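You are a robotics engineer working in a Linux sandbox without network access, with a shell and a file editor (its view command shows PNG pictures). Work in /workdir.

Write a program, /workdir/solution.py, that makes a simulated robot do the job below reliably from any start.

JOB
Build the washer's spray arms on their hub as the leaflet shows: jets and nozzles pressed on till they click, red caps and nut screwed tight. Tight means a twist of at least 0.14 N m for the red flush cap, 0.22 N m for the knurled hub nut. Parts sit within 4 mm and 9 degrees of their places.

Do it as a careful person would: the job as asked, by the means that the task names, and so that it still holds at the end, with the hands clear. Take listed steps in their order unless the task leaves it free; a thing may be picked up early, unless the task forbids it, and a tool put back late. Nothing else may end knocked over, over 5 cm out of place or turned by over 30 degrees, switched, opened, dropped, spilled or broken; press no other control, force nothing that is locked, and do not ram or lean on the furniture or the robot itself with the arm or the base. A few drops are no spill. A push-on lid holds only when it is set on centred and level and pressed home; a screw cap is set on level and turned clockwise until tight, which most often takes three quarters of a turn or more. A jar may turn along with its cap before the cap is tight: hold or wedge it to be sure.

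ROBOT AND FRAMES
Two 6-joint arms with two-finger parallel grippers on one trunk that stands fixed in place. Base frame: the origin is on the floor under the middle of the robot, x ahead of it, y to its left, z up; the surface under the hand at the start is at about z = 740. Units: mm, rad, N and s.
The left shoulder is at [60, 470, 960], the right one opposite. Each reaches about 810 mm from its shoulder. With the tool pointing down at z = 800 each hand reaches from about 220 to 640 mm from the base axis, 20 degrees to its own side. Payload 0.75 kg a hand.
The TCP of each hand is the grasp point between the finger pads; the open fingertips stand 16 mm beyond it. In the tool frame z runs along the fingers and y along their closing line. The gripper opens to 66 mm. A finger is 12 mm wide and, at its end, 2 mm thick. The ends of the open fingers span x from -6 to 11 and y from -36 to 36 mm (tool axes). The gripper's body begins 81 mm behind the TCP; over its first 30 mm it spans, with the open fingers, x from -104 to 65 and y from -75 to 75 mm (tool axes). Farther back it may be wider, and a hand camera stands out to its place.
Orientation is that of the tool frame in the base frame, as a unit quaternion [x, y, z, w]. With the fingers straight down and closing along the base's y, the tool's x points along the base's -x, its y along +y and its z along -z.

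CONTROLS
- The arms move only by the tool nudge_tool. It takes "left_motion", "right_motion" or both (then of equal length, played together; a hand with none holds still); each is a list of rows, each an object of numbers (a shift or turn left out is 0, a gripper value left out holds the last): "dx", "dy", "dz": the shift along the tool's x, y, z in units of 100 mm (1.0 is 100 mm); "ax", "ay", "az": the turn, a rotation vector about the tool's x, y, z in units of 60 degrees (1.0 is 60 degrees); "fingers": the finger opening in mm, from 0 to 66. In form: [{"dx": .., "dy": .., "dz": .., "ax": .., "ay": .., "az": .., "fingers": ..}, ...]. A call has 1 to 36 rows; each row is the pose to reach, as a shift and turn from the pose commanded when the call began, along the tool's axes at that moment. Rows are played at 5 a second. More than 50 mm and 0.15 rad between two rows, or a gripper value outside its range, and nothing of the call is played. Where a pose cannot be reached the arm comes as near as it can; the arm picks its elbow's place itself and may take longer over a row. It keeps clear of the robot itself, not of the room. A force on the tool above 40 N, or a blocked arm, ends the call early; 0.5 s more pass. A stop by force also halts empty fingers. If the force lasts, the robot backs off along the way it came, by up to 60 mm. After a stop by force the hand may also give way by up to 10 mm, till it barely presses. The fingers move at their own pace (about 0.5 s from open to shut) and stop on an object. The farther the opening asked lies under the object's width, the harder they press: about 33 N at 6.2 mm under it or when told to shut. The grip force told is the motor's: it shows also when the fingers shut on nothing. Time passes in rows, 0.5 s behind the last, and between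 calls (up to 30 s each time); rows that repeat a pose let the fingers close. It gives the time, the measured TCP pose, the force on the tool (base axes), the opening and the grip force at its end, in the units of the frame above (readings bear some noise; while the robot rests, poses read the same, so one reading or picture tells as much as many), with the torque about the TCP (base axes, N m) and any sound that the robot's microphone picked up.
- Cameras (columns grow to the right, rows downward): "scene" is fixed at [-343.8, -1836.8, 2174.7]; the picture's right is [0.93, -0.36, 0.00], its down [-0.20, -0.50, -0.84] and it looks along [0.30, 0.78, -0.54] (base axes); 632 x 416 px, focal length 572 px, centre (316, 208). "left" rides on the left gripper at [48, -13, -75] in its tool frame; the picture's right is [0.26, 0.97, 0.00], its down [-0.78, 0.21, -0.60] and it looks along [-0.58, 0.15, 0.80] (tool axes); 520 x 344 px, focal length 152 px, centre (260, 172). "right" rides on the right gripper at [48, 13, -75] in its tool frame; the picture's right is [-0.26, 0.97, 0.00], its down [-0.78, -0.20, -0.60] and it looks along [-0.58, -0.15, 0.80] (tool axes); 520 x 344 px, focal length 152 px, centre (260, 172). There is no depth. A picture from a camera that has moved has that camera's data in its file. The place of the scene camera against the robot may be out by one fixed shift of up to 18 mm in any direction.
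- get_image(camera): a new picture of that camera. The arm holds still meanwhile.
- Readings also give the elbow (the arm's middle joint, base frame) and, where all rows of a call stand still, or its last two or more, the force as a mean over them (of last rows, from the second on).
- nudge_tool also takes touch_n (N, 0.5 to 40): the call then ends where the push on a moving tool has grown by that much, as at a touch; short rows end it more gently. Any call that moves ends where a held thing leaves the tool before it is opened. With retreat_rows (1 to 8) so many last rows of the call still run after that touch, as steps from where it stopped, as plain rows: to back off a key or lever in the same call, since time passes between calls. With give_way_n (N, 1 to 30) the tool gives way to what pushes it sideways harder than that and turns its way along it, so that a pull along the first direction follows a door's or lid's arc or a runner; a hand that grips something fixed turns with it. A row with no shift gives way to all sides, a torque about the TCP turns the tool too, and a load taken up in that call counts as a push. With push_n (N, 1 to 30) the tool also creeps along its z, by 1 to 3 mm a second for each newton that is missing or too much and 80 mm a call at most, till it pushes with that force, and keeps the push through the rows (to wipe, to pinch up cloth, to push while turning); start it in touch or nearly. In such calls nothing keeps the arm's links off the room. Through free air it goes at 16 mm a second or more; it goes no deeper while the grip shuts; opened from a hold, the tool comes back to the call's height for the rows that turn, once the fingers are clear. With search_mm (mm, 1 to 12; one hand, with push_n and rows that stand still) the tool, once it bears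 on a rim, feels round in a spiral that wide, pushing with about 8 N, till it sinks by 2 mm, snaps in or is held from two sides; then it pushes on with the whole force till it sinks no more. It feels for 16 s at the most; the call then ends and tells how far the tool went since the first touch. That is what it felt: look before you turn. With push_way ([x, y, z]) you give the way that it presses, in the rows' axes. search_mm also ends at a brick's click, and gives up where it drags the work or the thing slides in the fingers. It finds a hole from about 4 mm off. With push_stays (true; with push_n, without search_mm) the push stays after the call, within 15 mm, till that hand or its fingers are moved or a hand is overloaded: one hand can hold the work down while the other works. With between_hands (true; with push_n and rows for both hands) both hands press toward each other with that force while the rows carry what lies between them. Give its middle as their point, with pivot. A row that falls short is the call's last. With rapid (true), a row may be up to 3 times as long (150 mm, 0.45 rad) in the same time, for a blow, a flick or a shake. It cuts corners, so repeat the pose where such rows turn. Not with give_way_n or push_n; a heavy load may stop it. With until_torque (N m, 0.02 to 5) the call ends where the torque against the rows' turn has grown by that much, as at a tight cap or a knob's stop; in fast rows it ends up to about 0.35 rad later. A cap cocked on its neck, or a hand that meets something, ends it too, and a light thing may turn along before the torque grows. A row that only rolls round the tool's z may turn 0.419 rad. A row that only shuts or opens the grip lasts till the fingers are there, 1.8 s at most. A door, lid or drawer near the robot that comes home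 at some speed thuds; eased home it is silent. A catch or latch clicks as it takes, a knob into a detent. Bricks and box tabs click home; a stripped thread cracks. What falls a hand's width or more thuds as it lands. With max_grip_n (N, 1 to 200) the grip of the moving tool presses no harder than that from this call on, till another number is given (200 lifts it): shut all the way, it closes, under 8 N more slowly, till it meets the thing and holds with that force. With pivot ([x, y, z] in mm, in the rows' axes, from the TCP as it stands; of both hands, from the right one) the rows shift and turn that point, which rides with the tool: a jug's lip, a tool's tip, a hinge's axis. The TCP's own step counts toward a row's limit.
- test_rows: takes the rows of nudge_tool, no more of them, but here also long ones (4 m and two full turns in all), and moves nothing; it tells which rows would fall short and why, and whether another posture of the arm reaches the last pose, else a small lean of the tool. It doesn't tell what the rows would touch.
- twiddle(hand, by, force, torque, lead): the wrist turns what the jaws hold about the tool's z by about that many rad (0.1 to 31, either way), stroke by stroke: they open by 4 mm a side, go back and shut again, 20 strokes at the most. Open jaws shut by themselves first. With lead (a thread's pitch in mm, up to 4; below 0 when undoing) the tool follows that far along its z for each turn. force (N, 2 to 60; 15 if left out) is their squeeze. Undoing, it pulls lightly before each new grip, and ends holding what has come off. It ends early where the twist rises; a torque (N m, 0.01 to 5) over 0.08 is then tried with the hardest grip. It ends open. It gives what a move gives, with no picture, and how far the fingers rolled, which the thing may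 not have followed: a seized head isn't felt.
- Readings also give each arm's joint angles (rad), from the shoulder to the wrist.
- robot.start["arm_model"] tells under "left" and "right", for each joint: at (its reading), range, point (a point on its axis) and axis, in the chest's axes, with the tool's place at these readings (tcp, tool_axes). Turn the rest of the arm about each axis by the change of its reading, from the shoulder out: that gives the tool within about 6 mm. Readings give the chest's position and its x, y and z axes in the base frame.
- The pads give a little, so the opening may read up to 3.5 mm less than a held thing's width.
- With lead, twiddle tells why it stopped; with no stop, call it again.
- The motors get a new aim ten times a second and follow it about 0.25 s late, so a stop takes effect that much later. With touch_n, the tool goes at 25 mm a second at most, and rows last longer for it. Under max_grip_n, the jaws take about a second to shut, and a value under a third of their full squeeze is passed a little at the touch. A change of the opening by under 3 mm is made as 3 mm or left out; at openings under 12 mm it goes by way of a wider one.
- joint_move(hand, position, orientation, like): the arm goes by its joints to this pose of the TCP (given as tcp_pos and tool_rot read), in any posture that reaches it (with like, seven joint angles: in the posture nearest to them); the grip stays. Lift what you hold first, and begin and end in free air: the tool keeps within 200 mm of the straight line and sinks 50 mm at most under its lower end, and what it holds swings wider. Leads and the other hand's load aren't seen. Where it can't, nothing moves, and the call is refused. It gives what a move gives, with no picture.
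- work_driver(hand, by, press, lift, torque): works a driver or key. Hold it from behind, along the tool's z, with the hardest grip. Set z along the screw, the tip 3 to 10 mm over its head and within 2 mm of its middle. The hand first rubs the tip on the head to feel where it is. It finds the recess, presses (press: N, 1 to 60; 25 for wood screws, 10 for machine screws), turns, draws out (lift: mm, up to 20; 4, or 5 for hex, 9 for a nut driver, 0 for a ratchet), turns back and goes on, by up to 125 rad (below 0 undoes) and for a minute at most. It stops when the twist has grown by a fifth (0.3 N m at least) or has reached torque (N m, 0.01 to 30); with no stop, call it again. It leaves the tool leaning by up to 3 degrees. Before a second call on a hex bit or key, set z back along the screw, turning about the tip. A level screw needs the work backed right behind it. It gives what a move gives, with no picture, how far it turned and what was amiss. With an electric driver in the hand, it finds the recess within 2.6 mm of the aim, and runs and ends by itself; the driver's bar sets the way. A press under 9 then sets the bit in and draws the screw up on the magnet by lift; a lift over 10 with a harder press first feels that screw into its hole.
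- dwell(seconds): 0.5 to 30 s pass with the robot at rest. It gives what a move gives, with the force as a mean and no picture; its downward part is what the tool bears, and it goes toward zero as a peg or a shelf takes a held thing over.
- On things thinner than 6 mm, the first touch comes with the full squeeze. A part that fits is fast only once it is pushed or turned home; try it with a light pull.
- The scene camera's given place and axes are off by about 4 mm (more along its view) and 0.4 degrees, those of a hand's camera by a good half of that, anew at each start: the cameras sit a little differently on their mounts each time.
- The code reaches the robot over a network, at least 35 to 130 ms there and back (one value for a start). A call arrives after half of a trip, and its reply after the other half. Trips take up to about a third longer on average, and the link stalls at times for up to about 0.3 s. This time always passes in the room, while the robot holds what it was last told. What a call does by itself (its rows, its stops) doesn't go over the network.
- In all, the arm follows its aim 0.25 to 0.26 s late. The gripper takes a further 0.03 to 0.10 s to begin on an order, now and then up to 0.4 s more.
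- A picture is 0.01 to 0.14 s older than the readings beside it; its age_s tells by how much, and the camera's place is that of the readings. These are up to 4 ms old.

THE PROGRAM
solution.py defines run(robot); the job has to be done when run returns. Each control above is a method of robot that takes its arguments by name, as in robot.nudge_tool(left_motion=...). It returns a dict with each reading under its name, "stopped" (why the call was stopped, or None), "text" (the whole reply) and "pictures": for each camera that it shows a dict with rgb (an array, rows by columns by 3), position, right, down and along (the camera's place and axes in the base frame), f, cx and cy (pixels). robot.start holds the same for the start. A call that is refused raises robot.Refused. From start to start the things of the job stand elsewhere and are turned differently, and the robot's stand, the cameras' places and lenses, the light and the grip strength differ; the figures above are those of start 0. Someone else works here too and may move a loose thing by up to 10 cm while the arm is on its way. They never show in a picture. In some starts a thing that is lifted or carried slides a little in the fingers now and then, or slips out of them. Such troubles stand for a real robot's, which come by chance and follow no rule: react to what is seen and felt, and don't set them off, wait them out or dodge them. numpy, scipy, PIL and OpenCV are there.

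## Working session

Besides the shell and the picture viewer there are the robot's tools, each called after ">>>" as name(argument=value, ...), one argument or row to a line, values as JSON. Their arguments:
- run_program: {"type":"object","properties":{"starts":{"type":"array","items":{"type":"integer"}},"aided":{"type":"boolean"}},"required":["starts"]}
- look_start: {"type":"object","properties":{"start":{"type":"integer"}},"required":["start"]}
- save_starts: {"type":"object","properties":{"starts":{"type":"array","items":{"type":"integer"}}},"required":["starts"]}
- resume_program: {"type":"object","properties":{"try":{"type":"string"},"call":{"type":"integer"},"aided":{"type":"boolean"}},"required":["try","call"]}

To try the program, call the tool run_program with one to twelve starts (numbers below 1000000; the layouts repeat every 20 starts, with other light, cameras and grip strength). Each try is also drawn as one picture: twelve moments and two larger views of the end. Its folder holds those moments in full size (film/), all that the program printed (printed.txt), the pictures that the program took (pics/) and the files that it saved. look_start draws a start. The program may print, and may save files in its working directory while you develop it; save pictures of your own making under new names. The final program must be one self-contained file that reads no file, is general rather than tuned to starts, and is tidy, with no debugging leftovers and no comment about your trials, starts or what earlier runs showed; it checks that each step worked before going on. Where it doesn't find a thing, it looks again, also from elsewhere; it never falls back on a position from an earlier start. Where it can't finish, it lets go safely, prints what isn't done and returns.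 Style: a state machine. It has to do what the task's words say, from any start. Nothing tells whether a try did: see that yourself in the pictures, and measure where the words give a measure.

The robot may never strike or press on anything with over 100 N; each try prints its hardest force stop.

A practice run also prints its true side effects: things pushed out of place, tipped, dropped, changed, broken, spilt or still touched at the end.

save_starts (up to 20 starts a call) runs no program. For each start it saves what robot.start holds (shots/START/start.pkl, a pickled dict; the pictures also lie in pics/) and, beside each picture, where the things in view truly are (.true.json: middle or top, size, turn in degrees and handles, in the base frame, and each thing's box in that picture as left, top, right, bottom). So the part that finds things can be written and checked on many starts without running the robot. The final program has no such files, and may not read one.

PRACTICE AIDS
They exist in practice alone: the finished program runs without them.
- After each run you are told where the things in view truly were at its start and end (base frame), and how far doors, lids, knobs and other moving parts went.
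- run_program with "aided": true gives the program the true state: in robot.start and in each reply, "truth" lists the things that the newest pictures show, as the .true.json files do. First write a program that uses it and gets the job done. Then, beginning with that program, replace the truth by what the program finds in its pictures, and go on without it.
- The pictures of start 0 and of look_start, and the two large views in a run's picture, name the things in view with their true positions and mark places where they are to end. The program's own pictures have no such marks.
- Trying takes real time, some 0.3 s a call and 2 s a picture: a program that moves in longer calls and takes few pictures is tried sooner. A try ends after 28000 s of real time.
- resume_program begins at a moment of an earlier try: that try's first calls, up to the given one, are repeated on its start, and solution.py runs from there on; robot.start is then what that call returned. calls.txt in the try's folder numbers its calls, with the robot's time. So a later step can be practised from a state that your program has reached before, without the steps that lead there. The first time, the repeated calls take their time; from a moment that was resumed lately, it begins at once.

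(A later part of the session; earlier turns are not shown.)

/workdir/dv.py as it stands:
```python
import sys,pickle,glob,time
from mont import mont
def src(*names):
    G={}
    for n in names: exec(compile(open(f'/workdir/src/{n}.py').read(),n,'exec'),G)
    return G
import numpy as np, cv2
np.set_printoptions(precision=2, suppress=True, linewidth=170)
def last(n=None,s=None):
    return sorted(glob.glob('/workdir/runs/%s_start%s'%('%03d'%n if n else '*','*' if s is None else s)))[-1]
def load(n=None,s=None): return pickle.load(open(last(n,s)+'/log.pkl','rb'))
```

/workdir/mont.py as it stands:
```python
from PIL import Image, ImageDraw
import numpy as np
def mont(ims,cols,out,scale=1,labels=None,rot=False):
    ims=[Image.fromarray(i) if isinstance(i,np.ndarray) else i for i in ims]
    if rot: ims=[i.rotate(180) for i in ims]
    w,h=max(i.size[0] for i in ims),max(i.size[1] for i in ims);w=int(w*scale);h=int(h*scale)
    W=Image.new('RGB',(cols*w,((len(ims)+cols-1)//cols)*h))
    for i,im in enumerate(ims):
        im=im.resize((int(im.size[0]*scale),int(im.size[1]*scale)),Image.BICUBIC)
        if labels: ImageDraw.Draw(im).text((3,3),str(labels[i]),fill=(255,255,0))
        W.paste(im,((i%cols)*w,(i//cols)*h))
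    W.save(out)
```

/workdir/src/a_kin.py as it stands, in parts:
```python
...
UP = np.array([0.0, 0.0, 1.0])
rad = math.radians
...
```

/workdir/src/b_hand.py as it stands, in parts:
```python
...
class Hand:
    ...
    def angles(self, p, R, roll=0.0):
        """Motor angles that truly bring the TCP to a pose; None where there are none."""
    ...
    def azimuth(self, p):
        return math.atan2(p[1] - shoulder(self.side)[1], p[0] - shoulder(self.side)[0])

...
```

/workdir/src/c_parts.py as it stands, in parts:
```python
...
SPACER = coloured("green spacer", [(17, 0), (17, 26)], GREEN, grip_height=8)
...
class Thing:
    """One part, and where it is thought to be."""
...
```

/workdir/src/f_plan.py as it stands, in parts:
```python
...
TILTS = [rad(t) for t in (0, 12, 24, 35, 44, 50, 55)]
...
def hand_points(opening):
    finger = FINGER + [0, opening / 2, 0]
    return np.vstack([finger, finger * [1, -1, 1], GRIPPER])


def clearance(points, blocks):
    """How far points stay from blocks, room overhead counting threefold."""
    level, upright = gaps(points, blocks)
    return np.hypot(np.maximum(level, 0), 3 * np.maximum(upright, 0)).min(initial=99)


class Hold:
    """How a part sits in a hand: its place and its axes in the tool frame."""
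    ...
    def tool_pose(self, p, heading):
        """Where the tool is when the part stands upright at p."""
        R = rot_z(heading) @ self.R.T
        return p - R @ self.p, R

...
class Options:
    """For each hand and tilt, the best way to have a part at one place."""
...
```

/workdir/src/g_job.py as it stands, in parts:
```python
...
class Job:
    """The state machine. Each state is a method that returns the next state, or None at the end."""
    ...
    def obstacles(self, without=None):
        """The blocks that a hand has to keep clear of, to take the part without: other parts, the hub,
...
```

>>> run_program(
  starts=[44,45,46,47,48,49,50,51,52,53,54,59],
)

```text
start 44: the program ran to its end; ended at 2112 s after 1284 calls; force stops 0; side effects: none; picture: runs/043_start44/film.png
truly, at the start (base frame, mm): grey wash arm middle [470.0, 245.0, 756.0], turned 0.0 degrees; black rinse arm middle [480.0, -429.0, 752.0], turned -40.0 degrees; green spacer middle [478.0, -155.0, 753.0], turned 122.0 degrees; white thrust ring middle [358.0, -108.0, 744.0], turned -175.0 degrees; white thrust ring middle [277.0, 149.0, 744.0], turned 38.0 degrees; blue jet middle [367.0, 19.0, 749.0], turned -7.0 degrees; blue jet middle [423.0, 184.0, 749.0], turned -112.0 degrees; blue jet middle [359.0, -45.0, 749.0], turned 82.0 degrees; red flush cap middle [371.0, 402.0, 748.0], turned -99.0 degrees; red flush cap middle [628.0, 359.0, 748.0], turned -120.0 degrees; yellow nozzle middle [514.0, -233.0, 748.0], turned -41.0 degrees; yellow nozzle middle [372.0, -239.0, 748.0], turned -57.0 degrees; yellow nozzle middle [553.0, -264.0, 748.0], turned 104.0 degrees; knurled hub nut middle [477.0, 106.0, 748.0], turned 164.0 degrees
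truly, at the end (base frame, mm): grey wash arm middle [470.0, 0.0, 795.0], turned -90.0 degrees; black rinse arm middle [470.0, 0.0, 841.0], turned -1.0 degrees; white thrust ring middle [471.0, -1.0, 849.0], turned -59.0 degrees; blue jet middle [470.0, -50.0, 812.0], turned -22.0 degrees; blue jet middle [470.0, -95.0, 812.0], turned -173.0 degrees; blue jet middle [471.0, 50.0, 812.0], turned 97.0 degrees; red flush cap middle [470.0, -153.0, 811.0], turned 169.0 degrees; yellow nozzle middle [340.0, 1.0, 853.0], turned 1.0 degrees; yellow nozzle middle [420.0, 0.0, 854.0], turned -21.0 degrees; yellow nozzle middle [560.0, -1.0, 853.0], turned -63.0 degrees; yellow nozzle middle [600.0, -2.0, 854.0], turned -54.0 degrees; yellow nozzle middle [380.0, 0.0, 854.0], turned 128.0 degrees; yellow nozzle middle [520.0, -1.0, 854.0], turned 7.0 degrees; knurled hub nut middle [470.0, 0.0, 862.0], turned -154.0 degrees; red clip middle [400.0, -615.0, 752.0], turned -90.0 degrees; blue stacking post middle [470.0, -620.0, 775.0], turned -90.0 degrees
wash arm: the hub nut is not where it was
blue jet: it stood on the rim
yellow nozzle: it did not click
The spray arms are built.

start 45: the program ran to its end; ended at 2093 s after 1263 calls; force stops 0; side effects: none; picture: runs/043_start45/film.png
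truly, at the start (base frame, mm): grey wash arm middle [490.0, 195.0, 756.0], turned 0.0 degrees; black rinse arm middle [466.0, -279.0, 752.0], turned -1.0 degrees; green spacer middle [573.0, -32.0, 753.0], turned -82.0 degrees; white thrust ring middle [362.0, -36.0, 744.0], turned -151.0 degrees; white thrust ring middle [409.0, 343.0, 744.0], turned 110.0 degrees; blue jet middle [375.0, 76.0, 749.0], turned 155.0 degrees; blue jet middle [331.0, 307.0, 749.0], turned 96.0 degrees; blue jet middle [304.0, 61.0, 749.0], turned -26.0 degrees; red flush cap middle [360.0, 29.0, 748.0], turned -79.0 degrees; red flush cap middle [587.0, 297.0, 748.0], turned -148.0 degrees; yellow nozzle middle [514.0, -388.0, 748.0], turned 106.0 degrees; yellow nozzle middle [332.0, -341.0, 748.0], turned -55.0 degrees; yellow nozzle middle [614.0, -396.0, 748.0], turned -127.0 degrees; yellow nozzle middle [341.0, -155.0, 748.0], turned -108.0 degrees; knurled hub nut middle [415.0, -171.0, 748.0], turned 171.0 degrees
truly, at the end (base frame, mm): grey wash arm middle [470.0, -50.0, 795.0], turned -90.0 degrees; black rinse arm middle [470.0, -50.0, 841.0], turned 0.0 degrees; white thrust ring middle [470.0, -51.0, 849.0], turned 138.0 degrees; blue jet middle [470.0, 45.0, 812.0], turned 121.0 degrees; blue jet middle [470.0, 0.0, 812.0], turned 91.0 degrees; blue jet middle [471.0, -145.0, 812.0], turned 37.0 degrees; blue jet middle [471.0, -100.0, 812.0], turned -35.0 degrees; red flush cap middle [472.0, -203.0, 811.0], turned -99.0 degrees; red flush cap middle [469.0, 103.0, 811.0], turned -172.0 degrees; yellow nozzle middle [420.0, -50.0, 853.0], turned -49.0 degrees; yellow nozzle middle [520.0, -50.0, 853.0], turned -99.0 degrees; red clip middle [400.0, -665.0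, 752.0], turned -90.0 degrees; blue stacking post middle [470.0, -670.0, 775.0], turned -90.0 degrees; green divider middle [465.0, -736.0, 776.0], turned 0.0 degrees; blue stacking post middle [540.0, -670.0, 775.0], turned -90.0 degrees; blue tray middle [460.0, 720.0, 755.0], turned -90.0 degrees
blue jet: the blue jet is not where it was
yellow nozzle: it stood on the rim
The spray arms are built.

start 46: the program ran to its end; ended at 2156 s after 1386 calls; force stops 0; side effects: none; picture: runs/043_start46/film.png
truly, at the start (base frame, mm): grey wash arm middle [520.0, 195.0, 756.0], turned 0.0 degrees; black rinse arm middle [454.0, -433.0, 752.0], turned 74.0 degrees; green spacer middle [540.0, 95.0, 753.0], turned -23.0 degrees; white thrust ring middle [634.0, -93.0, 744.0], turned -130.0 degrees; white thrust ring middle [376.0, 57.0, 744.0], turned 114.0 degrees; blue jet middle [426.0, 348.0, 749.0], turned -169.0 degrees; blue jet middle [550.0, 257.0, 749.0], turned 124.0 degrees; blue jet middle [435.0, 104.0, 749.0], turned -48.0 degrees; blue jet middle [482.0, 299.0, 749.0], turned -157.0 degrees; red flush cap middle [418.0, 272.0, 748.0], turned 114.0 degrees; red flush cap middle [587.0, 341.0, 748.0], turned -102.0 degrees; yellow nozzle middle [428.0, -94.0, 748.0], turned 102.0 degrees; yellow nozzle middle [408.0, -171.0, 748.0], turned -52.0 degrees; yellow nozzle middle [496.0, -242.0, 748.0], turned -113.0 degrees; yellow nozzle middle [701.0, -355.0, 748.0], turned 120.0 degrees; yellow nozzle middle [561.0, -209.0, 748.0], turned -5.0 degrees
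truly, at the end (base frame, mm): grey wash arm middle [520.0, -50.0, 795.0], turned 89.0 degrees; black rinse arm middle [520.0, -50.0, 841.0], turned 0.0 degrees; green spacer middle [520.0, -50.0, 816.0], turned -46.0 degrees; white thrust ring middle [521.0, -50.0, 774.0], turned 98.0 degrees; blue jet middle [519.0, -145.0, 812.0], turned 130.0 degrees; blue jet middle [520.0, -100.0, 812.0], turned -57.0 degrees; blue jet middle [521.0, 45.0, 812.0], turned 137.0 degrees; red flush cap middle [519.0, -203.0, 811.0], turned 53.0 degrees; yellow nozzle middle [430.0, -50.0, 853.0], turned 66.0 degrees; yellow nozzle middle [650.0, -50.0, 853.0], turned -59.0 degrees; yellow nozzle middle [470.0, -50.0, 853.0], turned -125.0 degrees; knurled hub nut middle [520.0, -50.0, 862.0], turned -121.0 degrees; red clip middle [450.0, -665.0, 752.0], turned -90.0 degrees; blue stacking post middle [520.0, -670.0, 775.0], turned -90.0 degrees; green divider middle [515.0, -736.0, 776.0], turned 0.0 degrees; blue tray middle [510.0, 720.0, 755.0], turned -90.0 degrees
white ring: the white ring is not where it was
blue jet: it stood on the rim
blue jet: it stood on the rim
green spacer: it jams on the shaft
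green spacer: it jams on the shaft
The spray arms are built.

start 47: the program ran to its end; ended at 1979 s after 1273 calls; force stops 0; side effects: none; picture: runs/043_start47/film.png
truly, at the start (base frame, mm): grey wash arm middle [457.0, 342.0, 756.0], turned 0.0 degrees; black rinse arm middle [614.0, -238.0, 752.0], turned 99.0 degrees; green spacer middle [501.0, -6.0, 753.0], turned 165.0 degrees; white thrust ring middle [564.0, 194.0, 744.0], turned 117.0 degrees; white thrust ring middle [595.0, 124.0, 744.0], turned -47.0 degrees; blue jet middle [463.0, 486.0, 749.0], turned 11.0 degrees; blue jet middle [382.0, 103.0, 749.0], turned -6.0 degrees; blue jet middle [368.0, 285.0, 749.0], turned -157.0 degrees; blue jet middle [417.0, 409.0, 749.0], turned 173.0 degrees; red flush cap middle [510.0, 483.0, 748.0], turned -138.0 degrees; red flush cap middle [630.0, 417.0, 748.0], turned 152.0 degrees; yellow nozzle middle [292.0, 194.0, 748.0], turned 131.0 degrees; yellow nozzle middle [341.0, -81.0, 748.0], turned 174.0 degrees; yellow nozzle middle [395.0, -114.0, 748.0], turned 102.0 degrees; yellow nozzle middle [399.0, -30.0, 748.0], turned 40.0 degrees; yellow nozzle middle [527.0, -271.0, 748.0], turned 98.0 degrees
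truly, at the end (base frame, mm): grey wash arm middle [470.0, 100.0, 795.0], turned -90.0 degrees; black rinse arm middle [470.0, 100.0, 841.0], turned 179.0 degrees; green spacer middle [470.0, 100.0, 816.0], turned 148.0 degrees; white thrust ring middle [470.0, 101.0, 849.0], turned 147.0 degrees; blue jet middle [470.0, 5.0, 812.0], turned 3.0 degrees; blue jet middle [470.0, 50.0, 812.0], turned -63.0 degrees; blue jet middle [470.0, 150.0, 812.0], turned 166.0 degrees; blue jet middle [470.0, 195.0, 812.0], turned 134.0 degrees; red flush cap middle [470.0, 253.0, 811.0], turned -164.0 degrees; red flush cap middle [471.0, -53.0, 811.0], turned 124.0 degrees; yellow nozzle middle [420.0, 100.0, 853.0], turned 107.0 degrees; yellow nozzle middle [560.0, 99.0, 854.0], turned -153.0 degrees; yellow nozzle middle [520.0, 99.0, 853.0], turned -14.0 degrees; yellow nozzle middle [600.0, 99.0, 854.0], turned 126.0 degrees; knurled hub nut middle [470.0, 100.0, 862.0], turned -84.0 degrees; red clip middle [400.0, -515.0, 752.0], turned -90.0 degrees
red cap: it stood on the rim
red cap: it stood on the rim
red cap: it stood on the rim
red cap: it stood on the rim
red cap: it stood on the rim
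red cap: it stood on the rim
The spray arms are built.

start 48: the program ran to its end; ended at 2147 s after 1334 calls; force stops 0; side effects: none; picture: runs/043_start48/film.png
truly, at the start (base frame, mm): grey wash arm middle [557.0, 400.0, 756.0], turned -5.0 degrees; black rinse arm middle [603.0, -274.0, 752.0], turned 1.0 degrees; green spacer middle [543.0, 83.0, 753.0], turned -147.0 degrees; white thrust ring middle [595.0, 0.0, 744.0], turned -29.0 degrees; white thrust ring middle [332.0, -15.0, 744.0], turned 179.0 degrees; blue jet middle [342.0, 41.0, 749.0], turned 138.0 degrees; blue jet middle [598.0, 174.0, 749.0], turned -131.0 degrees; blue jet middle [291.0, 102.0, 749.0], turned -169.0 degrees; blue jet middle [427.0, 296.0, 749.0], turned 50.0 degrees; red flush cap middle [458.0, 75.0, 748.0], turned 103.0 degrees; red flush cap middle [508.0, 145.0, 748.0], turned -5.0 degrees; yellow nozzle middle [530.0, -168.0, 748.0], turned 88.0 degrees; yellow nozzle middle [567.0, -121.0, 748.0], turned -42.0 degrees; yellow nozzle middle [455.0, -202.0, 748.0], turned 103.0 degrees; yellow nozzle middle [312.0, -368.0, 748.0], turned -107.0 degrees; yellow nozzle middle [328.0, -231.0, 748.0], turned -89.0 degrees
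truly, at the end (base frame, mm): grey wash arm middle [470.0, -50.0, 795.0], turned -91.0 degrees; black rinse arm middle [470.0, -50.0, 841.0], turned 0.0 degrees; green spacer middle [470.0, -50.0, 816.0], turned 158.0 degrees; white thrust ring middle [470.0, -50.0, 849.0], turned -171.0 degrees; blue jet middle [469.0, -100.0, 812.0], turned 131.0 degrees; blue jet middle [471.0, 0.0, 812.0], turned -155.0 degrees; blue jet middle [472.0, 45.0, 812.0], turned -156.0 degrees; blue jet middle [468.0, -145.0, 812.0], turned -16.0 degrees; red flush cap middle [474.0, 103.0, 811.0], turned 104.0 degrees; red flush cap middle [467.0, -203.0, 811.0], turned 16.0 degrees; yellow nozzle middle [380.0, -50.0, 853.0], turned 114.0 degrees; yellow nozzle middle [560.0, -51.0, 853.0], turned -96.0 degrees; yellow nozzle middle [340.0, -50.0, 854.0], turned 151.0 degrees; yellow nozzle middle [520.0, -51.0, 853.0], turned -133.0 degrees; yellow nozzle middle [600.0, -51.0, 853.0], turned -32.0 degrees; red clip middle [400.0, -665.0, 752.0], turned -90.0 degrees
rinse arm: stopped in row 3 (right hand): the held thing left the tool
rinse arm: it meets something above its seat
The spray arms are built.

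start 49: the program ran to its end; ended at 2209 s after 1374 calls; force stops 0; side effects: none; picture: runs/043_start49/film.png
truly, at the start (base frame, mm): grey wash arm middle [470.0, 245.0, 756.0], turned 0.0 degrees; black rinse arm middle [479.0, -257.0, 752.0], turned 2.0 degrees; green spacer middle [537.0, -165.0, 753.0], turned -24.0 degrees; white thrust ring middle [401.0, 338.0, 744.0], turned -37.0 degrees; white thrust ring middle [532.0, 134.0, 744.0], turned 17.0 degrees; blue jet middle [368.0, 44.0, 749.0], turned -35.0 degrees; blue jet middle [581.0, -63.0, 749.0], turned -140.0 degrees; blue jet middle [585.0, -21.0, 749.0], turned -4.0 degrees; blue jet middle [600.0, 306.0, 749.0], turned -48.0 degrees; red flush cap middle [534.0, 336.0, 748.0], turned 95.0 degrees; red flush cap middle [612.0, 55.0, 748.0], turned 150.0 degrees; yellow nozzle middle [686.0, -277.0, 748.0], turned 33.0 degrees; yellow nozzle middle [453.0, -122.0, 748.0], turned 122.0 degrees; yellow nozzle middle [339.0, -110.0, 748.0], turned -177.0 degrees; yellow nozzle middle [301.0, -47.0, 748.0], turned 55.0 degrees; yellow nozzle middle [534.0, -328.0, 748.0], turned 93.0 degrees
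truly, at the end (base frame, mm): grey wash arm middle [470.0, 0.0, 795.0], turned -91.0 degrees; black rinse arm middle [470.0, 0.0, 841.0], turned 0.0 degrees; green spacer middle [471.0, 0.0, 816.0], turned -71.0 degrees; white thrust ring middle [470.0, -1.0, 849.0], turned -80.0 degrees; blue jet middle [471.0, 50.0, 812.0], turned -28.0 degrees; blue jet middle [470.0, -50.0, 812.0], turned -160.0 degrees; blue jet middle [469.0, -95.0, 812.0], turned -47.0 degrees; blue jet middle [472.0, 95.0, 812.0], turned -74.0 degrees; red flush cap middle [472.0, 153.0, 811.0], turned 72.0 degrees; red flush cap middle [468.0, -153.0, 811.0], turned 141.0 degrees; yellow nozzle middle [560.0, 1.0, 854.0], turned 59.0 degrees; yellow nozzle middle [600.0, 1.0, 854.0], turned 157.0 degrees; yellow nozzle middle [420.0, 0.0, 854.0], turned -68.0 degrees; yellow nozzle middle [520.0, 1.0, 854.0], turned 146.0 degrees; knurled hub nut middle [470.0, 0.0, 862.0], turned 103.0 degrees; red clip middle [400.0, -615.0, 752.0], turned -90.0 degrees
wash arm: the yellow nozzle is not where it was
red cap: it stood on the rim
red cap: it stood on the rim
The spray arms are built.

start 50: the program ran to its end; ended at 1738 s after 1015 calls; force stops 0; side effects: none; picture: runs/043_start50/film.png
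truly, at the start (base frame, mm): grey wash arm middle [449.0, 92.0, 756.0], turned 2.0 degrees; black rinse arm middle [587.0, -626.0, 752.0], turned -20.0 degrees; green spacer middle [587.0, 28.0, 753.0], turned 5.0 degrees; white thrust ring middle [540.0, -75.0, 744.0], turned 70.0 degrees; white thrust ring middle [585.0, -149.0, 744.0], turned 61.0 degrees; blue jet middle [676.0, 98.0, 749.0], turned -29.0 degrees; blue jet middle [575.0, 208.0, 749.0], turned -64.0 degrees; blue jet middle [463.0, 203.0, 749.0], turned 49.0 degrees; red flush cap middle [307.0, 190.0, 748.0], turned 36.0 degrees; red flush cap middle [415.0, 183.0, 748.0], turned 159.0 degrees; yellow nozzle middle [424.0, -348.0, 748.0], turned -163.0 degrees; yellow nozzle middle [459.0, -419.0, 748.0], turned 35.0 degrees; yellow nozzle middle [329.0, -325.0, 748.0], turned -148.0 degrees; yellow nozzle middle [518.0, -313.0, 748.0], turned -51.0 degrees; yellow nozzle middle [384.0, -342.0, 748.0], turned -35.0 degrees; knurled hub nut middle [305.0, -166.0, 748.0], turned 122.0 degrees
truly, at the end (base frame, mm): grey wash arm middle [471.0, -200.0, 795.0], turned -90.0 degrees; black rinse arm middle [587.0, -626.0, 752.0], turned -20.0 degrees; green spacer middle [643.0, -13.0, 753.0], turned 8.0 degrees; white thrust ring middle [286.0, -601.0, 744.0], turned -80.0 degrees; blue jet middle [470.0, -150.0, 812.0], turned 113.0 degrees; blue jet middle [470.0, -105.0, 812.0], turned -49.0 degrees; blue jet middle [471.0, -295.0, 812.0], turned -114.0 degrees; blue jet middle [471.0, -250.0, 812.0], turned 26.0 degrees; red flush cap middle [471.0, -353.0, 811.0], turned 30.0 degrees; red flush cap middle [470.0, -47.0, 811.0], turned 163.0 degrees; yellow nozzle middle [424.0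, -348.0, 748.0], turned -163.0 degrees; yellow nozzle middle [459.0, -419.0, 748.0], turned 35.0 degrees; yellow nozzle middle [329.0, -325.0, 748.0], turned -148.0 degrees; yellow nozzle middle [384.0, -342.0, 748.0], turned -35.0 degrees; knurled hub nut middle [305.0, -166.0, 748.0], turned 122.0 degrees; blue tray middle [460.0, 570.0, 755.0], turned -90.0 degrees
blue jet: it stood on the rim
red cap: it stood on the rim
red cap: it stood on the rim
red cap: it stood on the rim
red cap: it stood on the rim
red cap: it stood on the rim
red cap: it stood on the rim
red cap: it stood on the rim
green spacer: the green spacer is not where it was
green spacer: no hand can bring it to its place
green spacer: no hand can bring it to its place
green spacer: no hand can bring it to its place
green spacer: no hand can bring it to its place
green spacer: no hand can bring it to its place
green spacer: no hand can bring it to its place
green spacer: no hand can bring it to its place
green spacer: no hand can bring it to its place
green spacer: no hand can bring it to its place
green spacer: no hand can bring it to its place
green spacer: no hand can bring it to its place
green spacer: no hand can bring it to its place
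green spacer: no hand can bring it to its place
green spacer: no hand can bring it to its place
Not done: green spacer, rinse arm, yellow nozzle, yellow nozzle, yellow nozzle, yellow nozzle, yellow nozzle, yellow nozzle, white ring, hub nut

start 51: the program ran to its end; ended at 2126 s after 1320 calls; force stops 0; side effects: none; picture: runs/043_start51/film.png
truly, at the start (base frame, mm): grey wash arm middle [500.0, 247.0, 756.0], turned 3.0 degrees; black rinse arm middle [453.0, -256.0, 752.0], turned 8.0 degrees; green spacer middle [314.0, 39.0, 753.0], turned 44.0 degrees; white thrust ring middle [350.0, 318.0, 744.0], turned 176.0 degrees; white thrust ring middle [504.0, 113.0, 744.0], turned -159.0 degrees; blue jet middle [569.0, 180.0, 749.0], turned 152.0 degrees; blue jet middle [608.0, 415.0, 749.0], turned -165.0 degrees; blue jet middle [609.0, 127.0, 749.0], turned 117.0 degrees; blue jet middle [554.0, 395.0, 749.0], turned -49.0 degrees; red flush cap middle [320.0, 422.0, 748.0], turned -43.0 degrees; red flush cap middle [543.0, 339.0, 748.0], turned 162.0 degrees; yellow nozzle middle [484.0, -141.0, 748.0], turned -41.0 degrees; yellow nozzle middle [424.0, -388.0, 748.0], turned 101.0 degrees; yellow nozzle middle [437.0, -189.0, 748.0], turned -2.0 degrees; knurled hub nut middle [381.0, -103.0, 748.0], turned -19.0 degrees
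truly, at the end (base frame, mm): grey wash arm middle [470.0, 0.0, 795.0], turned -91.0 degrees; black rinse arm middle [470.0, 0.0, 841.0], turned -1.0 degrees; green spacer middle [470.0, 0.0, 816.0], turned 45.0 degrees; white thrust ring middle [469.0, 0.0, 849.0], turned -117.0 degrees; blue jet middle [468.0, -95.0, 812.0], turned 157.0 degrees; blue jet middle [471.0, 50.0, 812.0], turned 154.0 degrees; blue jet middle [469.0, -50.0, 812.0], turned 72.0 degrees; blue jet middle [472.0, 95.0, 812.0], turned -83.0 degrees; red flush cap middle [467.0, -153.0, 811.0], turned -126.0 degrees; red flush cap middle [474.0, 153.0, 811.0], turned 136.0 degrees; yellow nozzle middle [520.0, -1.0, 853.0], turned -130.0 degrees; yellow nozzle middle [420.0, 0.0, 854.0], turned 171.0 degrees; yellow nozzle middle [600.0, -2.0, 853.0], turned 0.0 degrees; yellow nozzle middle [560.0, -1.0, 854.0], turned -62.0 degrees; knurled hub nut middle [470.0, 0.0, 862.0], turned -15.0 degrees; red clip middle [400.0, -615.0, 752.0], turned -90.0 degrees
wash arm: it does not go on
red cap: it stood on the rim
The spray arms are built.

start 52: the program ran to its end; ended at 2133 s after 1326 calls; force stops 0; side effects: none; picture: runs/043_start52/film.png
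truly, at the start (base frame, mm): grey wash arm middle [453.0, 224.0, 756.0], turned -8.0 degrees; black rinse arm middle [470.0, -290.0, 752.0], turned 0.0 degrees; green spacer middle [646.0, -103.0, 753.0], turned -62.0 degrees; white thrust ring middle [455.0, -222.0, 744.0], turned -32.0 degrees; white thrust ring middle [314.0, -22.0, 744.0], turned -47.0 degrees; blue jet middle [423.0, 62.0, 749.0], turned 152.0 degrees; blue jet middle [289.0, 99.0, 749.0], turned 5.0 degrees; blue jet middle [574.0, 145.0, 749.0], turned -144.0 degrees; blue jet middle [372.0, -36.0, 749.0], turned -135.0 degrees; red flush cap middle [494.0, 78.0, 748.0], turned -115.0 degrees; red flush cap middle [440.0, 373.0, 748.0], turned -46.0 degrees; yellow nozzle middle [391.0, -363.0, 748.0], turned 120.0 degrees; yellow nozzle middle [501.0, -133.0, 748.0], turned 89.0 degrees; yellow nozzle middle [422.0, -420.0, 748.0], turned -149.0 degrees; yellow nozzle middle [559.0, -75.0, 748.0], turned -141.0 degrees; yellow nozzle middle [299.0, -137.0, 748.0], turned 83.0 degrees
truly, at the end (base frame, mm): grey wash arm middle [470.0, -50.0, 795.0], turned -90.0 degrees; black rinse arm middle [470.0, -50.0, 841.0], turned 0.0 degrees; green spacer middle [470.0, -50.0, 816.0], turned -18.0 degrees; blue jet middle [470.0, -145.0, 812.0], turned -178.0 degrees; blue jet middle [470.0, -100.0, 812.0], turned -23.0 degrees; blue jet middle [470.0, 45.0, 812.0], turned -154.0 degrees; blue jet middle [470.0, 0.0, 812.0], turned -123.0 degrees; red flush cap middle [470.0, 103.0, 811.0], turned -115.0 degrees; red flush cap middle [471.0, -203.0, 811.0], turned -127.0 degrees; yellow nozzle middle [380.0, -50.0, 853.0], turned 58.0 degrees; yellow nozzle middle [420.0, -50.0, 854.0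], turned -110.0 degrees; yellow nozzle middle [340.0, -50.0, 854.0], turned -61.0 degrees; red clip middle [400.0, -665.0, 752.0], turned -90.0 degrees; blue stacking post middle [470.0, -670.0, 775.0], turned -90.0 degrees; green divider middle [465.0, -736.0, 776.0], turned 0.0 degrees; blue stacking post middle [540.0, -670.0, 775.0], turned -90.0 degrees
wash arm: it meets something above its seat
red cap: it stood on the rim
yellow nozzle: it did not click
The spray arms are built.

start 53: the program ran to its end; ended at 2203 s after 1334 calls; force stops 0; side effects: none; picture: runs/043_start53/film.png
truly, at the start (base frame, mm): grey wash arm middle [449.0, 150.0, 756.0], turned -2.0 degrees; black rinse arm middle [394.0, -351.0, 752.0], turned -91.0 degrees; green spacer middle [562.0, -214.0, 753.0], turned -83.0 degrees; white thrust ring middle [283.0, 58.0, 744.0], turned 171.0 degrees; white thrust ring middle [359.0, -105.0, 744.0], turned -5.0 degrees; blue jet middle [495.0, 55.0, 749.0], turned 173.0 degrees; blue jet middle [541.0, 271.0, 749.0], turned 6.0 degrees; blue jet middle [448.0, 64.0, 749.0], turned -16.0 degrees; red flush cap middle [552.0, 355.0, 748.0], turned -153.0 degrees; red flush cap middle [389.0, 384.0, 748.0], turned 136.0 degrees; yellow nozzle middle [306.0, -409.0, 748.0], turned -16.0 degrees; knurled hub nut middle [584.0, -48.0, 748.0], turned 147.0 degrees
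truly, at the end (base frame, mm): grey wash arm middle [470.0, -99.0, 795.0], turned -91.0 degrees; black rinse arm middle [470.0, -100.0, 841.0], turned 180.0 degrees; green spacer middle [471.0, -100.0, 816.0], turned -53.0 degrees; white thrust ring middle [471.0, -100.0, 849.0], turned -58.0 degrees; blue jet middle [470.0, -194.0, 812.0], turned -54.0 degrees; blue jet middle [470.0, -149.0, 812.0], turned 56.0 degrees; red flush cap middle [472.0, 54.0, 811.0], turned 174.0 degrees; red flush cap middle [469.0, -252.0, 811.0], turned 73.0 degrees; yellow nozzle middle [340.0, -99.0, 853.0], turned -91.0 degrees; knurled hub nut middle [470.0, -100.0, 862.0], turned -177.0 degrees; red clip middle [400.0, -715.0, 752.0], turned -90.0 degrees; blue tray middle [460.0, 670.0, 755.0], turned -90.0 degrees; blue stacking post middle [470.0, -720.0, 775.0], turned -90.0 degrees; blue stacking post middle [540.0, -720.0, 775.0], turned -90.0 degrees; green divider middle [465.0, -786.0, 776.0], turned 0.0 degrees; divider stand middle [465.0, -840.0, 753.0], turned -90.0 degrees
red cap: it stood on the rim
red cap: it stood on the rim
The spray arms are built.

start 54: the program ran to its end; ended at 2098 s after 1329 calls; force stops 0; side effects: none; picture: runs/043_start54/film.png
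truly, at the start (base frame, mm): grey wash arm middle [486.0, 248.0, 756.0], turned -1.0 degrees; black rinse arm middle [487.0, -233.0, 752.0], turned 10.0 degrees; green spacer middle [575.0, -1.0, 753.0], turned 55.0 degrees; white thrust ring middle [418.0, 176.0, 744.0], turned 90.0 degrees; white thrust ring middle [601.0, -138.0, 744.0], turned 93.0 degrees; blue jet middle [581.0, 168.0, 749.0], turned 113.0 degrees; blue jet middle [382.0, 350.0, 749.0], turned -33.0 degrees; blue jet middle [537.0, 134.0, 749.0], turned -2.0 degrees; red flush cap middle [335.0, 46.0, 748.0], turned 176.0 degrees; red flush cap middle [621.0, 336.0, 748.0], turned 153.0 degrees; yellow nozzle middle [298.0, -323.0, 748.0], turned 66.0 degrees; yellow nozzle middle [489.0, -363.0, 748.0], turned -18.0 degrees; yellow nozzle middle [585.0, -336.0, 748.0], turned 56.0 degrees; knurled hub nut middle [371.0, -89.0, 748.0], turned 44.0 degrees
truly, at the end (base frame, mm): grey wash arm middle [470.0, 0.0, 795.0], turned -91.0 degrees; black rinse arm middle [470.0, 0.0, 841.0], turned 0.0 degrees; white thrust ring middle [470.0, 1.0, 849.0], turned 65.0 degrees; blue jet middle [469.0, -50.0, 812.0], turned 63.0 degrees; blue jet middle [472.0, 95.0, 812.0], turned -56.0 degrees; blue jet middle [468.0, -95.0, 812.0], turned 57.0 degrees; blue jet middle [471.0, 50.0, 812.0], turned -43.0 degrees; red flush cap middle [473.0, 153.0, 811.0], turned -167.0 degrees; red flush cap middle [467.0, -153.0, 811.0], turned 84.0 degrees; yellow nozzle middle [420.0, -1.0, 854.0], turned 31.0 degrees; yellow nozzle middle [600.0, 0.0, 854.0], turned 12.0 degrees; yellow nozzle middle [520.0, 0.0, 854.0], turned 41.0 degrees; yellow nozzle middle [560.0, 0.0, 854.0], turned 39.0 degrees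; knurled hub nut middle [470.0, 0.0, 862.0], turned -16.0 degrees; red clip middle [400.0, -615.0, 752.0], turned -90.0 degrees; blue stacking post middle [470.0, -620.0, 775.0], turned -90.0 degrees
blue jet: the blue jet is not where it was
blue jet: it stood on the rim
yellow nozzle: it stood on the rim
The spray arms are built.

start 59: the program ran to its end; ended at 1900 s after 1193 calls; force stops 0; side effects: none; picture: runs/043_start59/film.png
truly, at the start (base frame, mm): grey wash arm middle [447.0, 299.0, 756.0], turned 0.0 degrees; black rinse arm middle [470.0, -167.0, 752.0], turned -8.0 degrees; green spacer middle [466.0, 160.0, 753.0], turned -161.0 degrees; white thrust ring middle [556.0, -37.0, 744.0], turned 47.0 degrees; white thrust ring middle [590.0, 117.0, 744.0], turned 122.0 degrees; blue jet middle [435.0, 513.0, 749.0], turned 134.0 degrees; blue jet middle [289.0, 367.0, 749.0], turned -56.0 degrees; blue jet middle [451.0, 381.0, 749.0], turned 57.0 degrees; red flush cap middle [319.0, 240.0, 748.0], turned -96.0 degrees; red flush cap middle [275.0, 454.0, 748.0], turned -170.0 degrees; yellow nozzle middle [334.0, -298.0, 748.0], turned 68.0 degrees; yellow nozzle middle [272.0, -52.0, 748.0], turned -42.0 degrees; yellow nozzle middle [268.0, -242.0, 748.0], turned 53.0 degrees; yellow nozzle middle [352.0, -83.0, 748.0], turned -140.0 degrees; yellow nozzle middle [548.0, -249.0, 748.0], turned 84.0 degrees; yellow nozzle middle [344.0, -47.0, 748.0], turned -83.0 degrees
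truly, at the end (base frame, mm): grey wash arm middle [420.0, 50.0, 795.0], turned -89.0 degrees; black rinse arm middle [420.0, 50.0, 841.0], turned 0.0 degrees; green spacer middle [420.0, 50.0, 816.0], turned -60.0 degrees; white thrust ring middle [420.0, 50.0, 849.0], turned 110.0 degrees; blue jet middle [420.0, 100.0, 812.0], turned 63.0 degrees; blue jet middle [419.0, 145.0, 812.0], turned -73.0 degrees; blue jet middle [421.0, 0.0, 812.0], turned -27.0 degrees; blue jet middle [421.0, -45.0, 812.0], turned 121.0 degrees; red flush cap middle [419.0, 203.0, 811.0], turned -86.0 degrees; red flush cap middle [422.0, -103.0, 811.0], turned -130.0 degrees; yellow nozzle middle [470.0, 50.0, 853.0], turned 39.0 degrees; yellow nozzle middle [550.0, 49.0, 854.0], turned -116.0 degrees; yellow nozzle middle [370.0, 50.0, 854.0], turned 120.0 degrees; yellow nozzle middle [510.0, 50.0, 853.0], turned -150.0 degrees; knurled hub nut middle [420.0, 50.0, 862.0], turned 136.0 degrees; red clip middle [350.0, -565.0, 752.0], turned -90.0 degrees
rinse arm: stopped in row 9 (right hand): the held thing left the tool
The spray arms are built.
```

```bash
cd /workdir && cat tr.py && cat yw.py && python3 tr.py 43 50 -s | tail -60
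```

```text
# trace: tr.py run start [from_call to_call] [-d drives] [-a adjusts]
from dv import *
from scipy.spatial.transform import Rotation as Rot
a=[x for x in sys.argv[1:] if not x.startswith('-')]; fl=''.join(x for x in sys.argv[1:] if x.startswith('-'))
L,N=load(int(a[0]),int(a[1])); lo=int(a[2]) if len(a)>2 else 0; hi=int(a[3]) if len(a)>3 else 10**9
def tm(i):
    while not isinstance(L[i][2],dict) or 'time_s' not in L[i][2]: i-=1
    return L[i][2]['time_s']
f=lambda v,n=1:'['+' '.join('%.*f'%(n,x) for x in v)+']'
rv=lambda R:f(np.degrees(Rot.from_matrix(R).as_rotvec()))
hold=None
TOP='survey choose fetch put_down line_up slide_on press start_thread tighten search recover finish inspect check set_on set_aside take_up square_up stand_up'.split()
for i,tag,k in N:
    if 'hold' in k: hold=k['hold']
    if not lo<=i<=hi: continue
    if tag=='drive':
        if 'd' in fl:
            p,R=k['pose']; g,Rg=k['goal']
            print('   %d drive'%i,k['hand'][0],'at',f(p+(R@hold[0] if hold else 0)),'miss',f(p-g),rv(R@Rg.T),'F',f(k['force'],0),'T',f(k['torque'],2),'op %.1f'%k['opening'],'' if k['push'] is None else 'push %.0f'%np.linalg.norm(k['push']),L[i][2].get('heard','') if isinstance(L[i][2],dict) else L[i][2])
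    elif tag=='adjust':
        if 'a' in fl:
            for b,c in zip(k['before'],k['after']): print('   %d adj'%i,c[0],f(c[1]),'moved',f(c[1]-b[1]),rv(c[2]@b[2].T),'m %.2f'%c[3])
    elif tag[0]=='!': print(i,'%.0fs'%tm(i),tag,k['error'][:150])
    elif tag[0]=='>' and (tag[1:] in TOP or 's' in fl):
        if tag=='>choose' and 's' not in fl: continue
        m=k['move']
        print(i,'%.0fs'%tm(i),tag,k['args'] and f(k['args']) or '',k['hand'][0],'seat',k['seat'],*([k['part'][0],f(k['part'][1]),'cost %.1f %s tilt %.0f pick %.0f place'%(m[0],m[1],np.degrees(m[2]),np.degrees(m[3])),f(m[4][1]),'%.0f'%np.degrees(m[5])] if tag=='>fetch' else []))
    elif tag=='<look_at_load' and 'a' in fl: print('   %d hold'%i,f(k['hold'][0]),rv(k['hold'][1]))
# arm yaw over time (aided)
from dv import *
for s in sys.argv[2:]:
    L,N=load(int(sys.argv[1]),int(s)); out=[]; last=None
    seat={}
    for i,t,k in N:
        if 'seat' in k: seat[i]=k['seat']
    cur=0
    for i,(n,kw,r) in enumerate(L):
        cur=seat.get(i,cur)
        if n=='get_image':
            y={t['name'][:1]:(t['yaw']+45)%90-45 for t in r.get('truth',[]) if ' arm' in t['name'] and t['centre'][2]>790 and t['centre'][2]<845}
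            v=(y.get('g',last and last[0]),y.get('b',last and last[1]))
            if v!=last: out.append('%d[%d]%s/%s'%(i,cur,*['-' if a is None else '%.0f'%a for a in v])); last=v
    print(s,*out)
966 1645s !choose Setback('no hand can bring it to its place')
966 1645s >recover  r seat 8
968 1648s >back_off  r seat 8
969 1650s >search  r seat 8
969 1650s >look_around [290.0 15.0] r seat 8
969 1650s >pose_to_see [0.0 15.0 290.0] r seat 8
969 1650s >pose_to_see [50.0 15.0 290.0] r seat 8
969 1650s >pose_to_see [-50.0 15.0 290.0] r seat 8
969 1650s >look_from  r seat 8
975 1661s >find_loose  r seat 8
975 1661s >examine  r seat 8
975 1661s >look_around [170.0] r seat 8
975 1661s >pose_to_see [0.0 30.0 170.0] r seat 8
975 1661s >pose_to_see [50.0 30.0 170.0] r seat 8
975 1661s >pose_to_see [-50.0 30.0 170.0] r seat 8
975 1661s >look_from  r seat 8
981 1673s >choose  r seat 8
981 1673s >by_way_of_bench  r seat 8
981 1673s !choose Setback('no hand can bring it to its place')
981 1673s >recover  r seat 8
983 1676s >back_off  r seat 8
984 1677s >search  r seat 8
984 1677s >look_around [290.0 15.0] r seat 8
984 1677s >pose_to_see [17.0 15.0 290.0] r seat 8
984 1677s >pose_to_see [67.0 15.0 290.0] r seat 8
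984 1677s >pose_to_see [-33.0 15.0 290.0] r seat 8
984 1677s >look_from  r seat 8
990 1688s >find_loose  r seat 8
990 1688s >examine  r seat 8
990 1688s >look_around [170.0] r seat 8
990 1688s >pose_to_see [17.0 30.0 170.0] r seat 8
990 1688s >pose_to_see [67.0 30.0 170.0] r seat 8
990 1688s >pose_to_see [-33.0 30.0 170.0] r seat 8
990 1688s >look_from  r seat 8
996 1700s >choose  r seat 8
996 1700s >by_way_of_bench  r seat 8
996 1700s !choose Setback('no hand can bring it to its place')
996 1700s >recover  r seat 8
998 1703s >back_off  r seat 8
999 1704s >search  r seat 8
999 1704s >look_around [290.0 15.0] r seat 8
999 1704s >pose_to_see [-17.0 15.0 290.0] r seat 8
999 1704s >pose_to_see [33.0 15.0 290.0] r seat 8
999 1704s >pose_to_see [-67.0 15.0 290.0] r seat 8
999 1704s >look_from  r seat 8
1005 1714s >find_loose  r seat 8
1005 1714s >examine  r seat 8
1005 1714s >look_around [170.0] r seat 8
1005 1714s >pose_to_see [-17.0 30.0 170.0] r seat 8
1005 1714s >pose_to_see [33.0 30.0 170.0] r seat 8
1005 1714s >pose_to_see [-67.0 30.0 170.0] r seat 8
1005 1714s >look_from  r seat 8
1011 1725s >choose  r seat 8
1011 1725s >by_way_of_bench  r seat 8
1011 1725s !choose Setback('no hand can bring it to its place')
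1011 1725s >recover  r seat 8
1013 1729s >back_off  r seat 8
1014 1730s >search  r seat 8
1014 1730s >finish  r seat 8
1014 1730s >park  r seat 8
```

View /workdir/runs/043_start50/film.png

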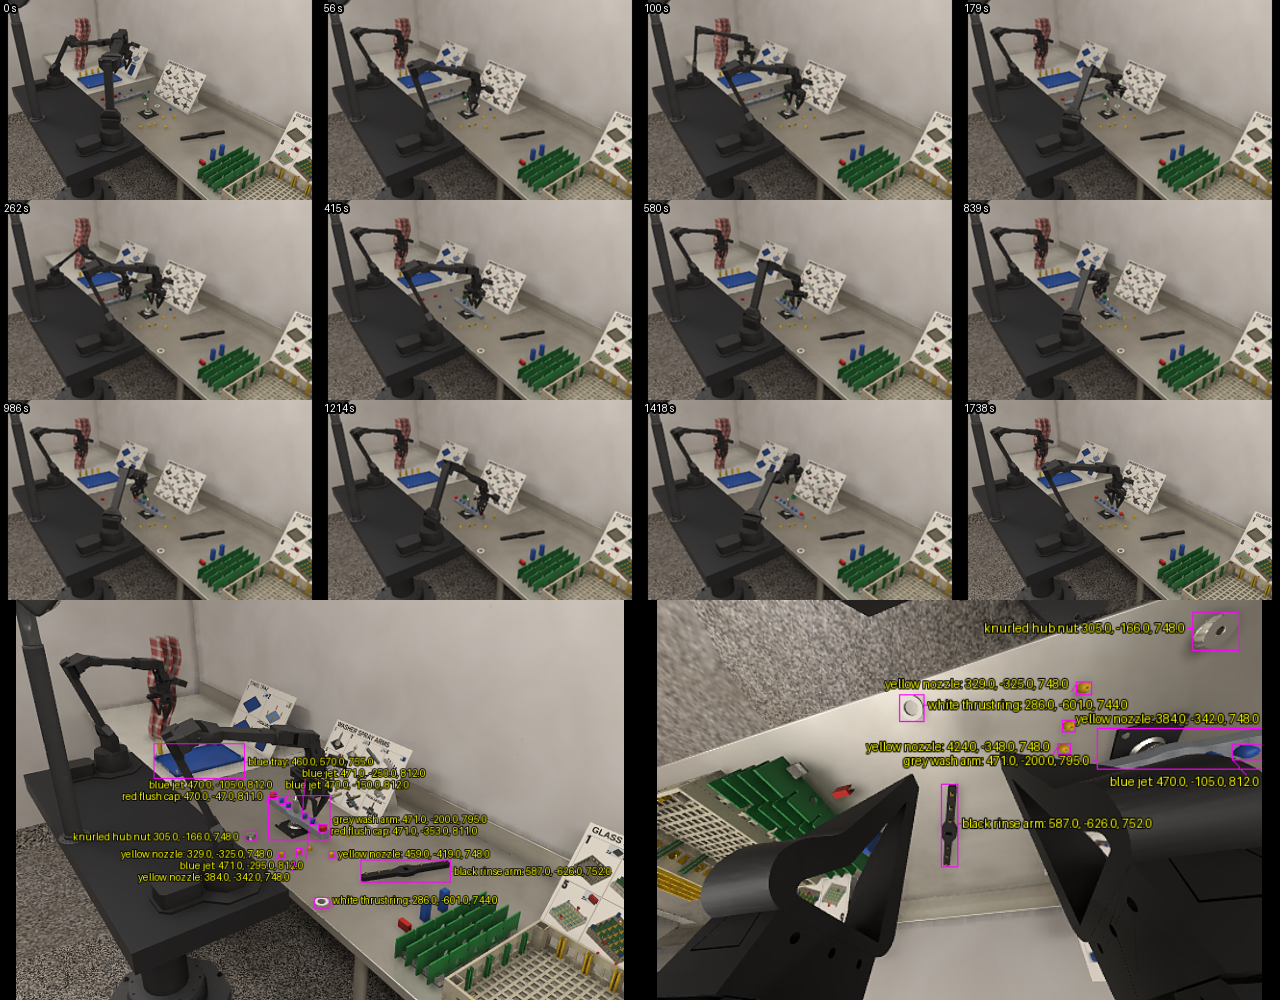

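```bash
cd /workdir && cat > rj.py <<'EOF'
# rebuild a Job from a log: job(run,start,call)
from dv import *
G=src('a_kin','b_hand','c_parts','d_view','e_survey','f_plan','g_job'); globals().update({k:v for k,v in G.items() if not k.startswith('__')})
class Rob:
    def __init__(s,L): s.start=L[0][2]
KK={k.name:k for k in G.values() if isinstance(k,Kind)}
def th(t):
    x=Thing(KK[t[0]],t[1]); x.R=t[2].copy(); return x
def job(L,k):
    J=Job(Rob(L)); J.hub=th(k['hub']); J.loose=[th(t) for t in k['loose']]
    for s,t in zip(J.seats,k['mounted']): s.part=th(t); s.done=True
    for h in J.hands: h.errors=k['cal'][h.name][0]
    J.seat=J.seats[k['seat']]
    return J
EOF
cat > /tmp/a.py <<'EOF'
from rj import *
L,N=load(43,50)
k=[k for i,t,k in N if t=='!choose'][0]
J=job(L,k); part=[p for p in J.loose if p.kind is SPACER][0]; print(part.p,J.hub.p)
blocks=J.obstacles(part)
for hand in J.hands:
  for tilt in TILTS[3:]+[rad(60),rad(65),rad(70)]:
    h=Hold(hand,SPACER,tilt); out=[]
    for sw in (0,15,-15,30,-30):
        hd=hand.azimuth(part.p)+rad(sw); tcp,R=h.tool_pose(part.p,hd); low=hand.angles(tcp,R)
        if low is None: out.append('-'); continue
        hi=hand.angles(tcp+UP*30,R,low[3])
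        pts=hand_points(SPACER.jaws)@R.T+tcp
        out.append('q2 %.2f/%.2f q4 %.2f/%.2f room %.0f/%.0f z%.0f'%(low[2],hi[2],low[4],hi[4],h.room,clearance(pts,blocks),pts[-150:,2].min()))
    print(hand.name,round(math.degrees(tilt)),*out,sep=' | ')
o=Options(J.hands,part,blocks); print({(h.name,round(math.degrees(t))):v[0] for (h,t),v in o.ways.items()})
EOF
PYTHONPATH=. python3 /tmp/a.py; python3 tr.py 43 50 | grep -n -i -E "spacer|ring" | head
```

```text
2:74 162s >fetch  r seat 0 white ring [582.2 -147.1 740.0] cost 7.2 right tilt 24 pick 32 place [467.9 -198.7 770.0] 64
5:98 212s >fetch  r seat 1 white ring [537.0 -73.3 740.0] cost 6.5 right tilt 24 pick 40 place [283.4 -598.9 740.0] -110
82:794 1326s >fetch  r seat 8 green spacer [583.9 29.6 740.0] cost 6.2 left tilt 35 pick -40 place [282.7 -78.9 740.0] -98
83:799 1342s !fetch Setback('the green spacer is not where it was')
86:816 1381s !choose Setback('no hand can bring it to its place')
89:831 1406s !choose Setback('no hand can bring it to its place')
92:846 1434s !choose Setback('no hand can bring it to its place')
95:861 1461s !choose Setback('no hand can bring it to its place')
98:876 1486s !choose Setback('no hand can bring it to its place')
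101:891 1513s !choose Setback('no hand can bring it to its place')Traceback (most recent call last):
  File "/tmp/a.py", line 1, in <module>
    from rj import *
  File "/workdir/rj.py", line 2, in <module>
    from dv import *
  File "/workdir/dv.py", line 7, in <module>
    import numpy as np, cv2
ModuleNotFoundError: No module named 'cv2'
```

```bash
cd /workdir && PYTHONPATH=.:$PYTHONPATH python3 /tmp/a.py; python3 tr.py 43 50 | head -85
```

```text
[641.19 -10.46 740.  ] [ 467.87 -198.65  740.  ]
left | 35 | - | - | - | - | -
left | 44 | - | - | - | - | -
left | 50 | - | - | - | - | -
left | 55 | - | - | - | - | -
left | 60 | - | - | - | - | -
left | 65 | - | - | - | - | -
left | 70 | - | - | - | - | -
right | 35 | - | - | - | - | -
right | 44 | - | - | - | - | -
right | 50 | - | - | - | - | -
right | 55 | - | - | - | - | -
right | 60 | - | - | - | - | -
right | 65 | - | - | - | - | -
right | 70 | - | - | - | - | -
{('left', 0): inf, ('left', 12): inf, ('left', 24): inf, ('left', 35): inf, ('left', 44): inf, ('left', 50): inf, ('left', 55): inf, ('right', 0): inf, ('right', 12): inf, ('right', 24): inf, ('right', 35): inf, ('right', 44): inf, ('right', 50): inf, ('right', 55): inf}
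0 0s >survey  l seat 0
74 162s >fetch  r seat 0 white ring [582.2 -147.1 740.0] cost 7.2 right tilt 24 pick 32 place [467.9 -198.7 770.0] 64
83 188s >line_up  r seat 0
88 195s >slide_on  r seat 0
98 212s >fetch  r seat 1 white ring [537.0 -73.3 740.0] cost 6.5 right tilt 24 pick 40 place [283.4 -598.9 740.0] -110
107 226s >put_down  r seat 1
114 240s >fetch  r seat 1 wash arm [445.4 93.7 740.0] cost 5.9 left tilt 0 pick 2 place [282.5 41.1 740.0] 285
126 267s >put_down  l seat 1
133 281s >fetch  l seat 1 wash arm [283.9 42.6 740.0] cost 1.4 right tilt 0 pick 105 place [467.9 -198.7 779.0] 90
145 309s >line_up  r seat 1
151 320s >slide_on  r seat 1
160 335s >check  r seat 1
161 335s >fetch  r seat 2 blue jet [630.2 -243.6 740.0] cost 3.0 right tilt 12 pick 22 place [467.8 -148.7 803.0] 83
172 352s >line_up  r seat 2
177 360s >set_on  r seat 2
180 365s >press  r seat 2
187 375s >check  r seat 2
188 375s >fetch  r seat 3 blue jet [459.5 204.5 740.0] cost 5.5 left tilt 0 pick -34 place [352.6 1.2 740.0] -58
198 396s >put_down  l seat 3
205 407s >fetch  l seat 3 blue jet [351.8 0.7 740.0] cost 1.5 right tilt 12 pick 58 place [468.3 -248.7 803.0] 58
217 435s >line_up  r seat 3
222 443s >set_on  r seat 3
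225 448s >press  r seat 3
232 457s >check  r seat 3
233 457s >fetch  r seat 4 blue jet [672.3 99.6 740.0] cost 4.7 left tilt 44 pick -31 place [469.7 -103.7 803.0] -54
244 480s >line_up  l seat 4
251 491s >set_on  l seat 4
256 499s !set_on Setback('it stood on the rim')
256 499s >recover  l seat 4
258 502s >line_up  l seat 4
266 512s >set_on  l seat 4
269 517s >press  l seat 4
275 525s >check  l seat 4
276 525s >fetch  l seat 5 blue jet [571.1 210.0 740.0] cost 5.3 left tilt 12 pick -27 place [352.6 1.2 740.0] -58
285 539s >put_down  l seat 5
292 550s >fetch  l seat 5 blue jet [353.0 0.7 740.0] cost 1.1 right tilt 0 pick 58 place [466.9 -293.6 803.0] 38
302 574s >line_up  r seat 5
310 588s >set_on  r seat 5
313 593s >press  r seat 5
320 602s >check  r seat 5
321 602s >fetch  r seat 6 red cap [411.3 183.9 740.0] cost 3.0 left tilt 35 pick -84 place [469.8 -46.7 803.0] -52
331 621s >line_up  l seat 6
339 635s >set_on  l seat 6
344 643s !set_on Setback('it stood on the rim')
344 643s >recover  l seat 6
346 645s >line_up  l seat 6
353 654s >set_on  l seat 6
358 662s !set_on Setback('it stood on the rim')
358 662s >recover  l seat 6
360 664s >line_up  l seat 6
365 670s >set_on  l seat 6
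370 678s !set_on Setback('it stood on the rim')
370 678s >recover  l seat 6
372 680s >line_up  l seat 6
378 687s >set_on  l seat 6
383 695s !set_on Setback('it stood on the rim')
383 695s >recover  l seat 6
385 697s >line_up  l seat 6
393 707s >set_on  l seat 6
398 716s !set_on Setback('it stood on the rim')
398 716s >recover  l seat 6
400 718s >line_up  l seat 6
405 723s >set_on  l seat 6
410 731s !set_on Setback('it stood on the rim')
410 731s >recover  l seat 6
412 733s >set_aside  l seat 6
412 733s >put_down  l seat 6
419 744s >fetch  l seat 6 red cap [491.8 120.7 740.0] cost 3.5 left tilt 24 pick -39 place [468.4 -46.5 802.2] -52
430 761s >line_up  l seat 6
435 768s >set_on  l seat 6
440 777s !set_on Setback('it stood on the rim')
440 777s >recover  l seat 6
442 779s >line_up  l seat 6
449 788s >set_on  l seat 6
456 798s >tighten  l seat 6
606 1041s >check  r seat 6
607 1041s >fetch  r seat 7 red cap [303.5 190.1 740.0] cost 5.0 right tilt 35 pick 70 place [463.8 -350.6 803.0] 61
617 1056s >line_up  r seat 7
622 1066s >set_on  r seat 7
629 1077s >tighten  r seat 7
793 1326s >check  r seat 7
794 1326s >fetch  r seat 8 green spacer [583.9 29.6 740.0] cost 6.2 left tilt 35 pick -40 place [282.7 -78.9 740.0] -98
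799 1342s !fetch Setback('the green spacer is not where it was')
799 1342s >recover  l seat 8
802 1346s >search  l seat 8
```

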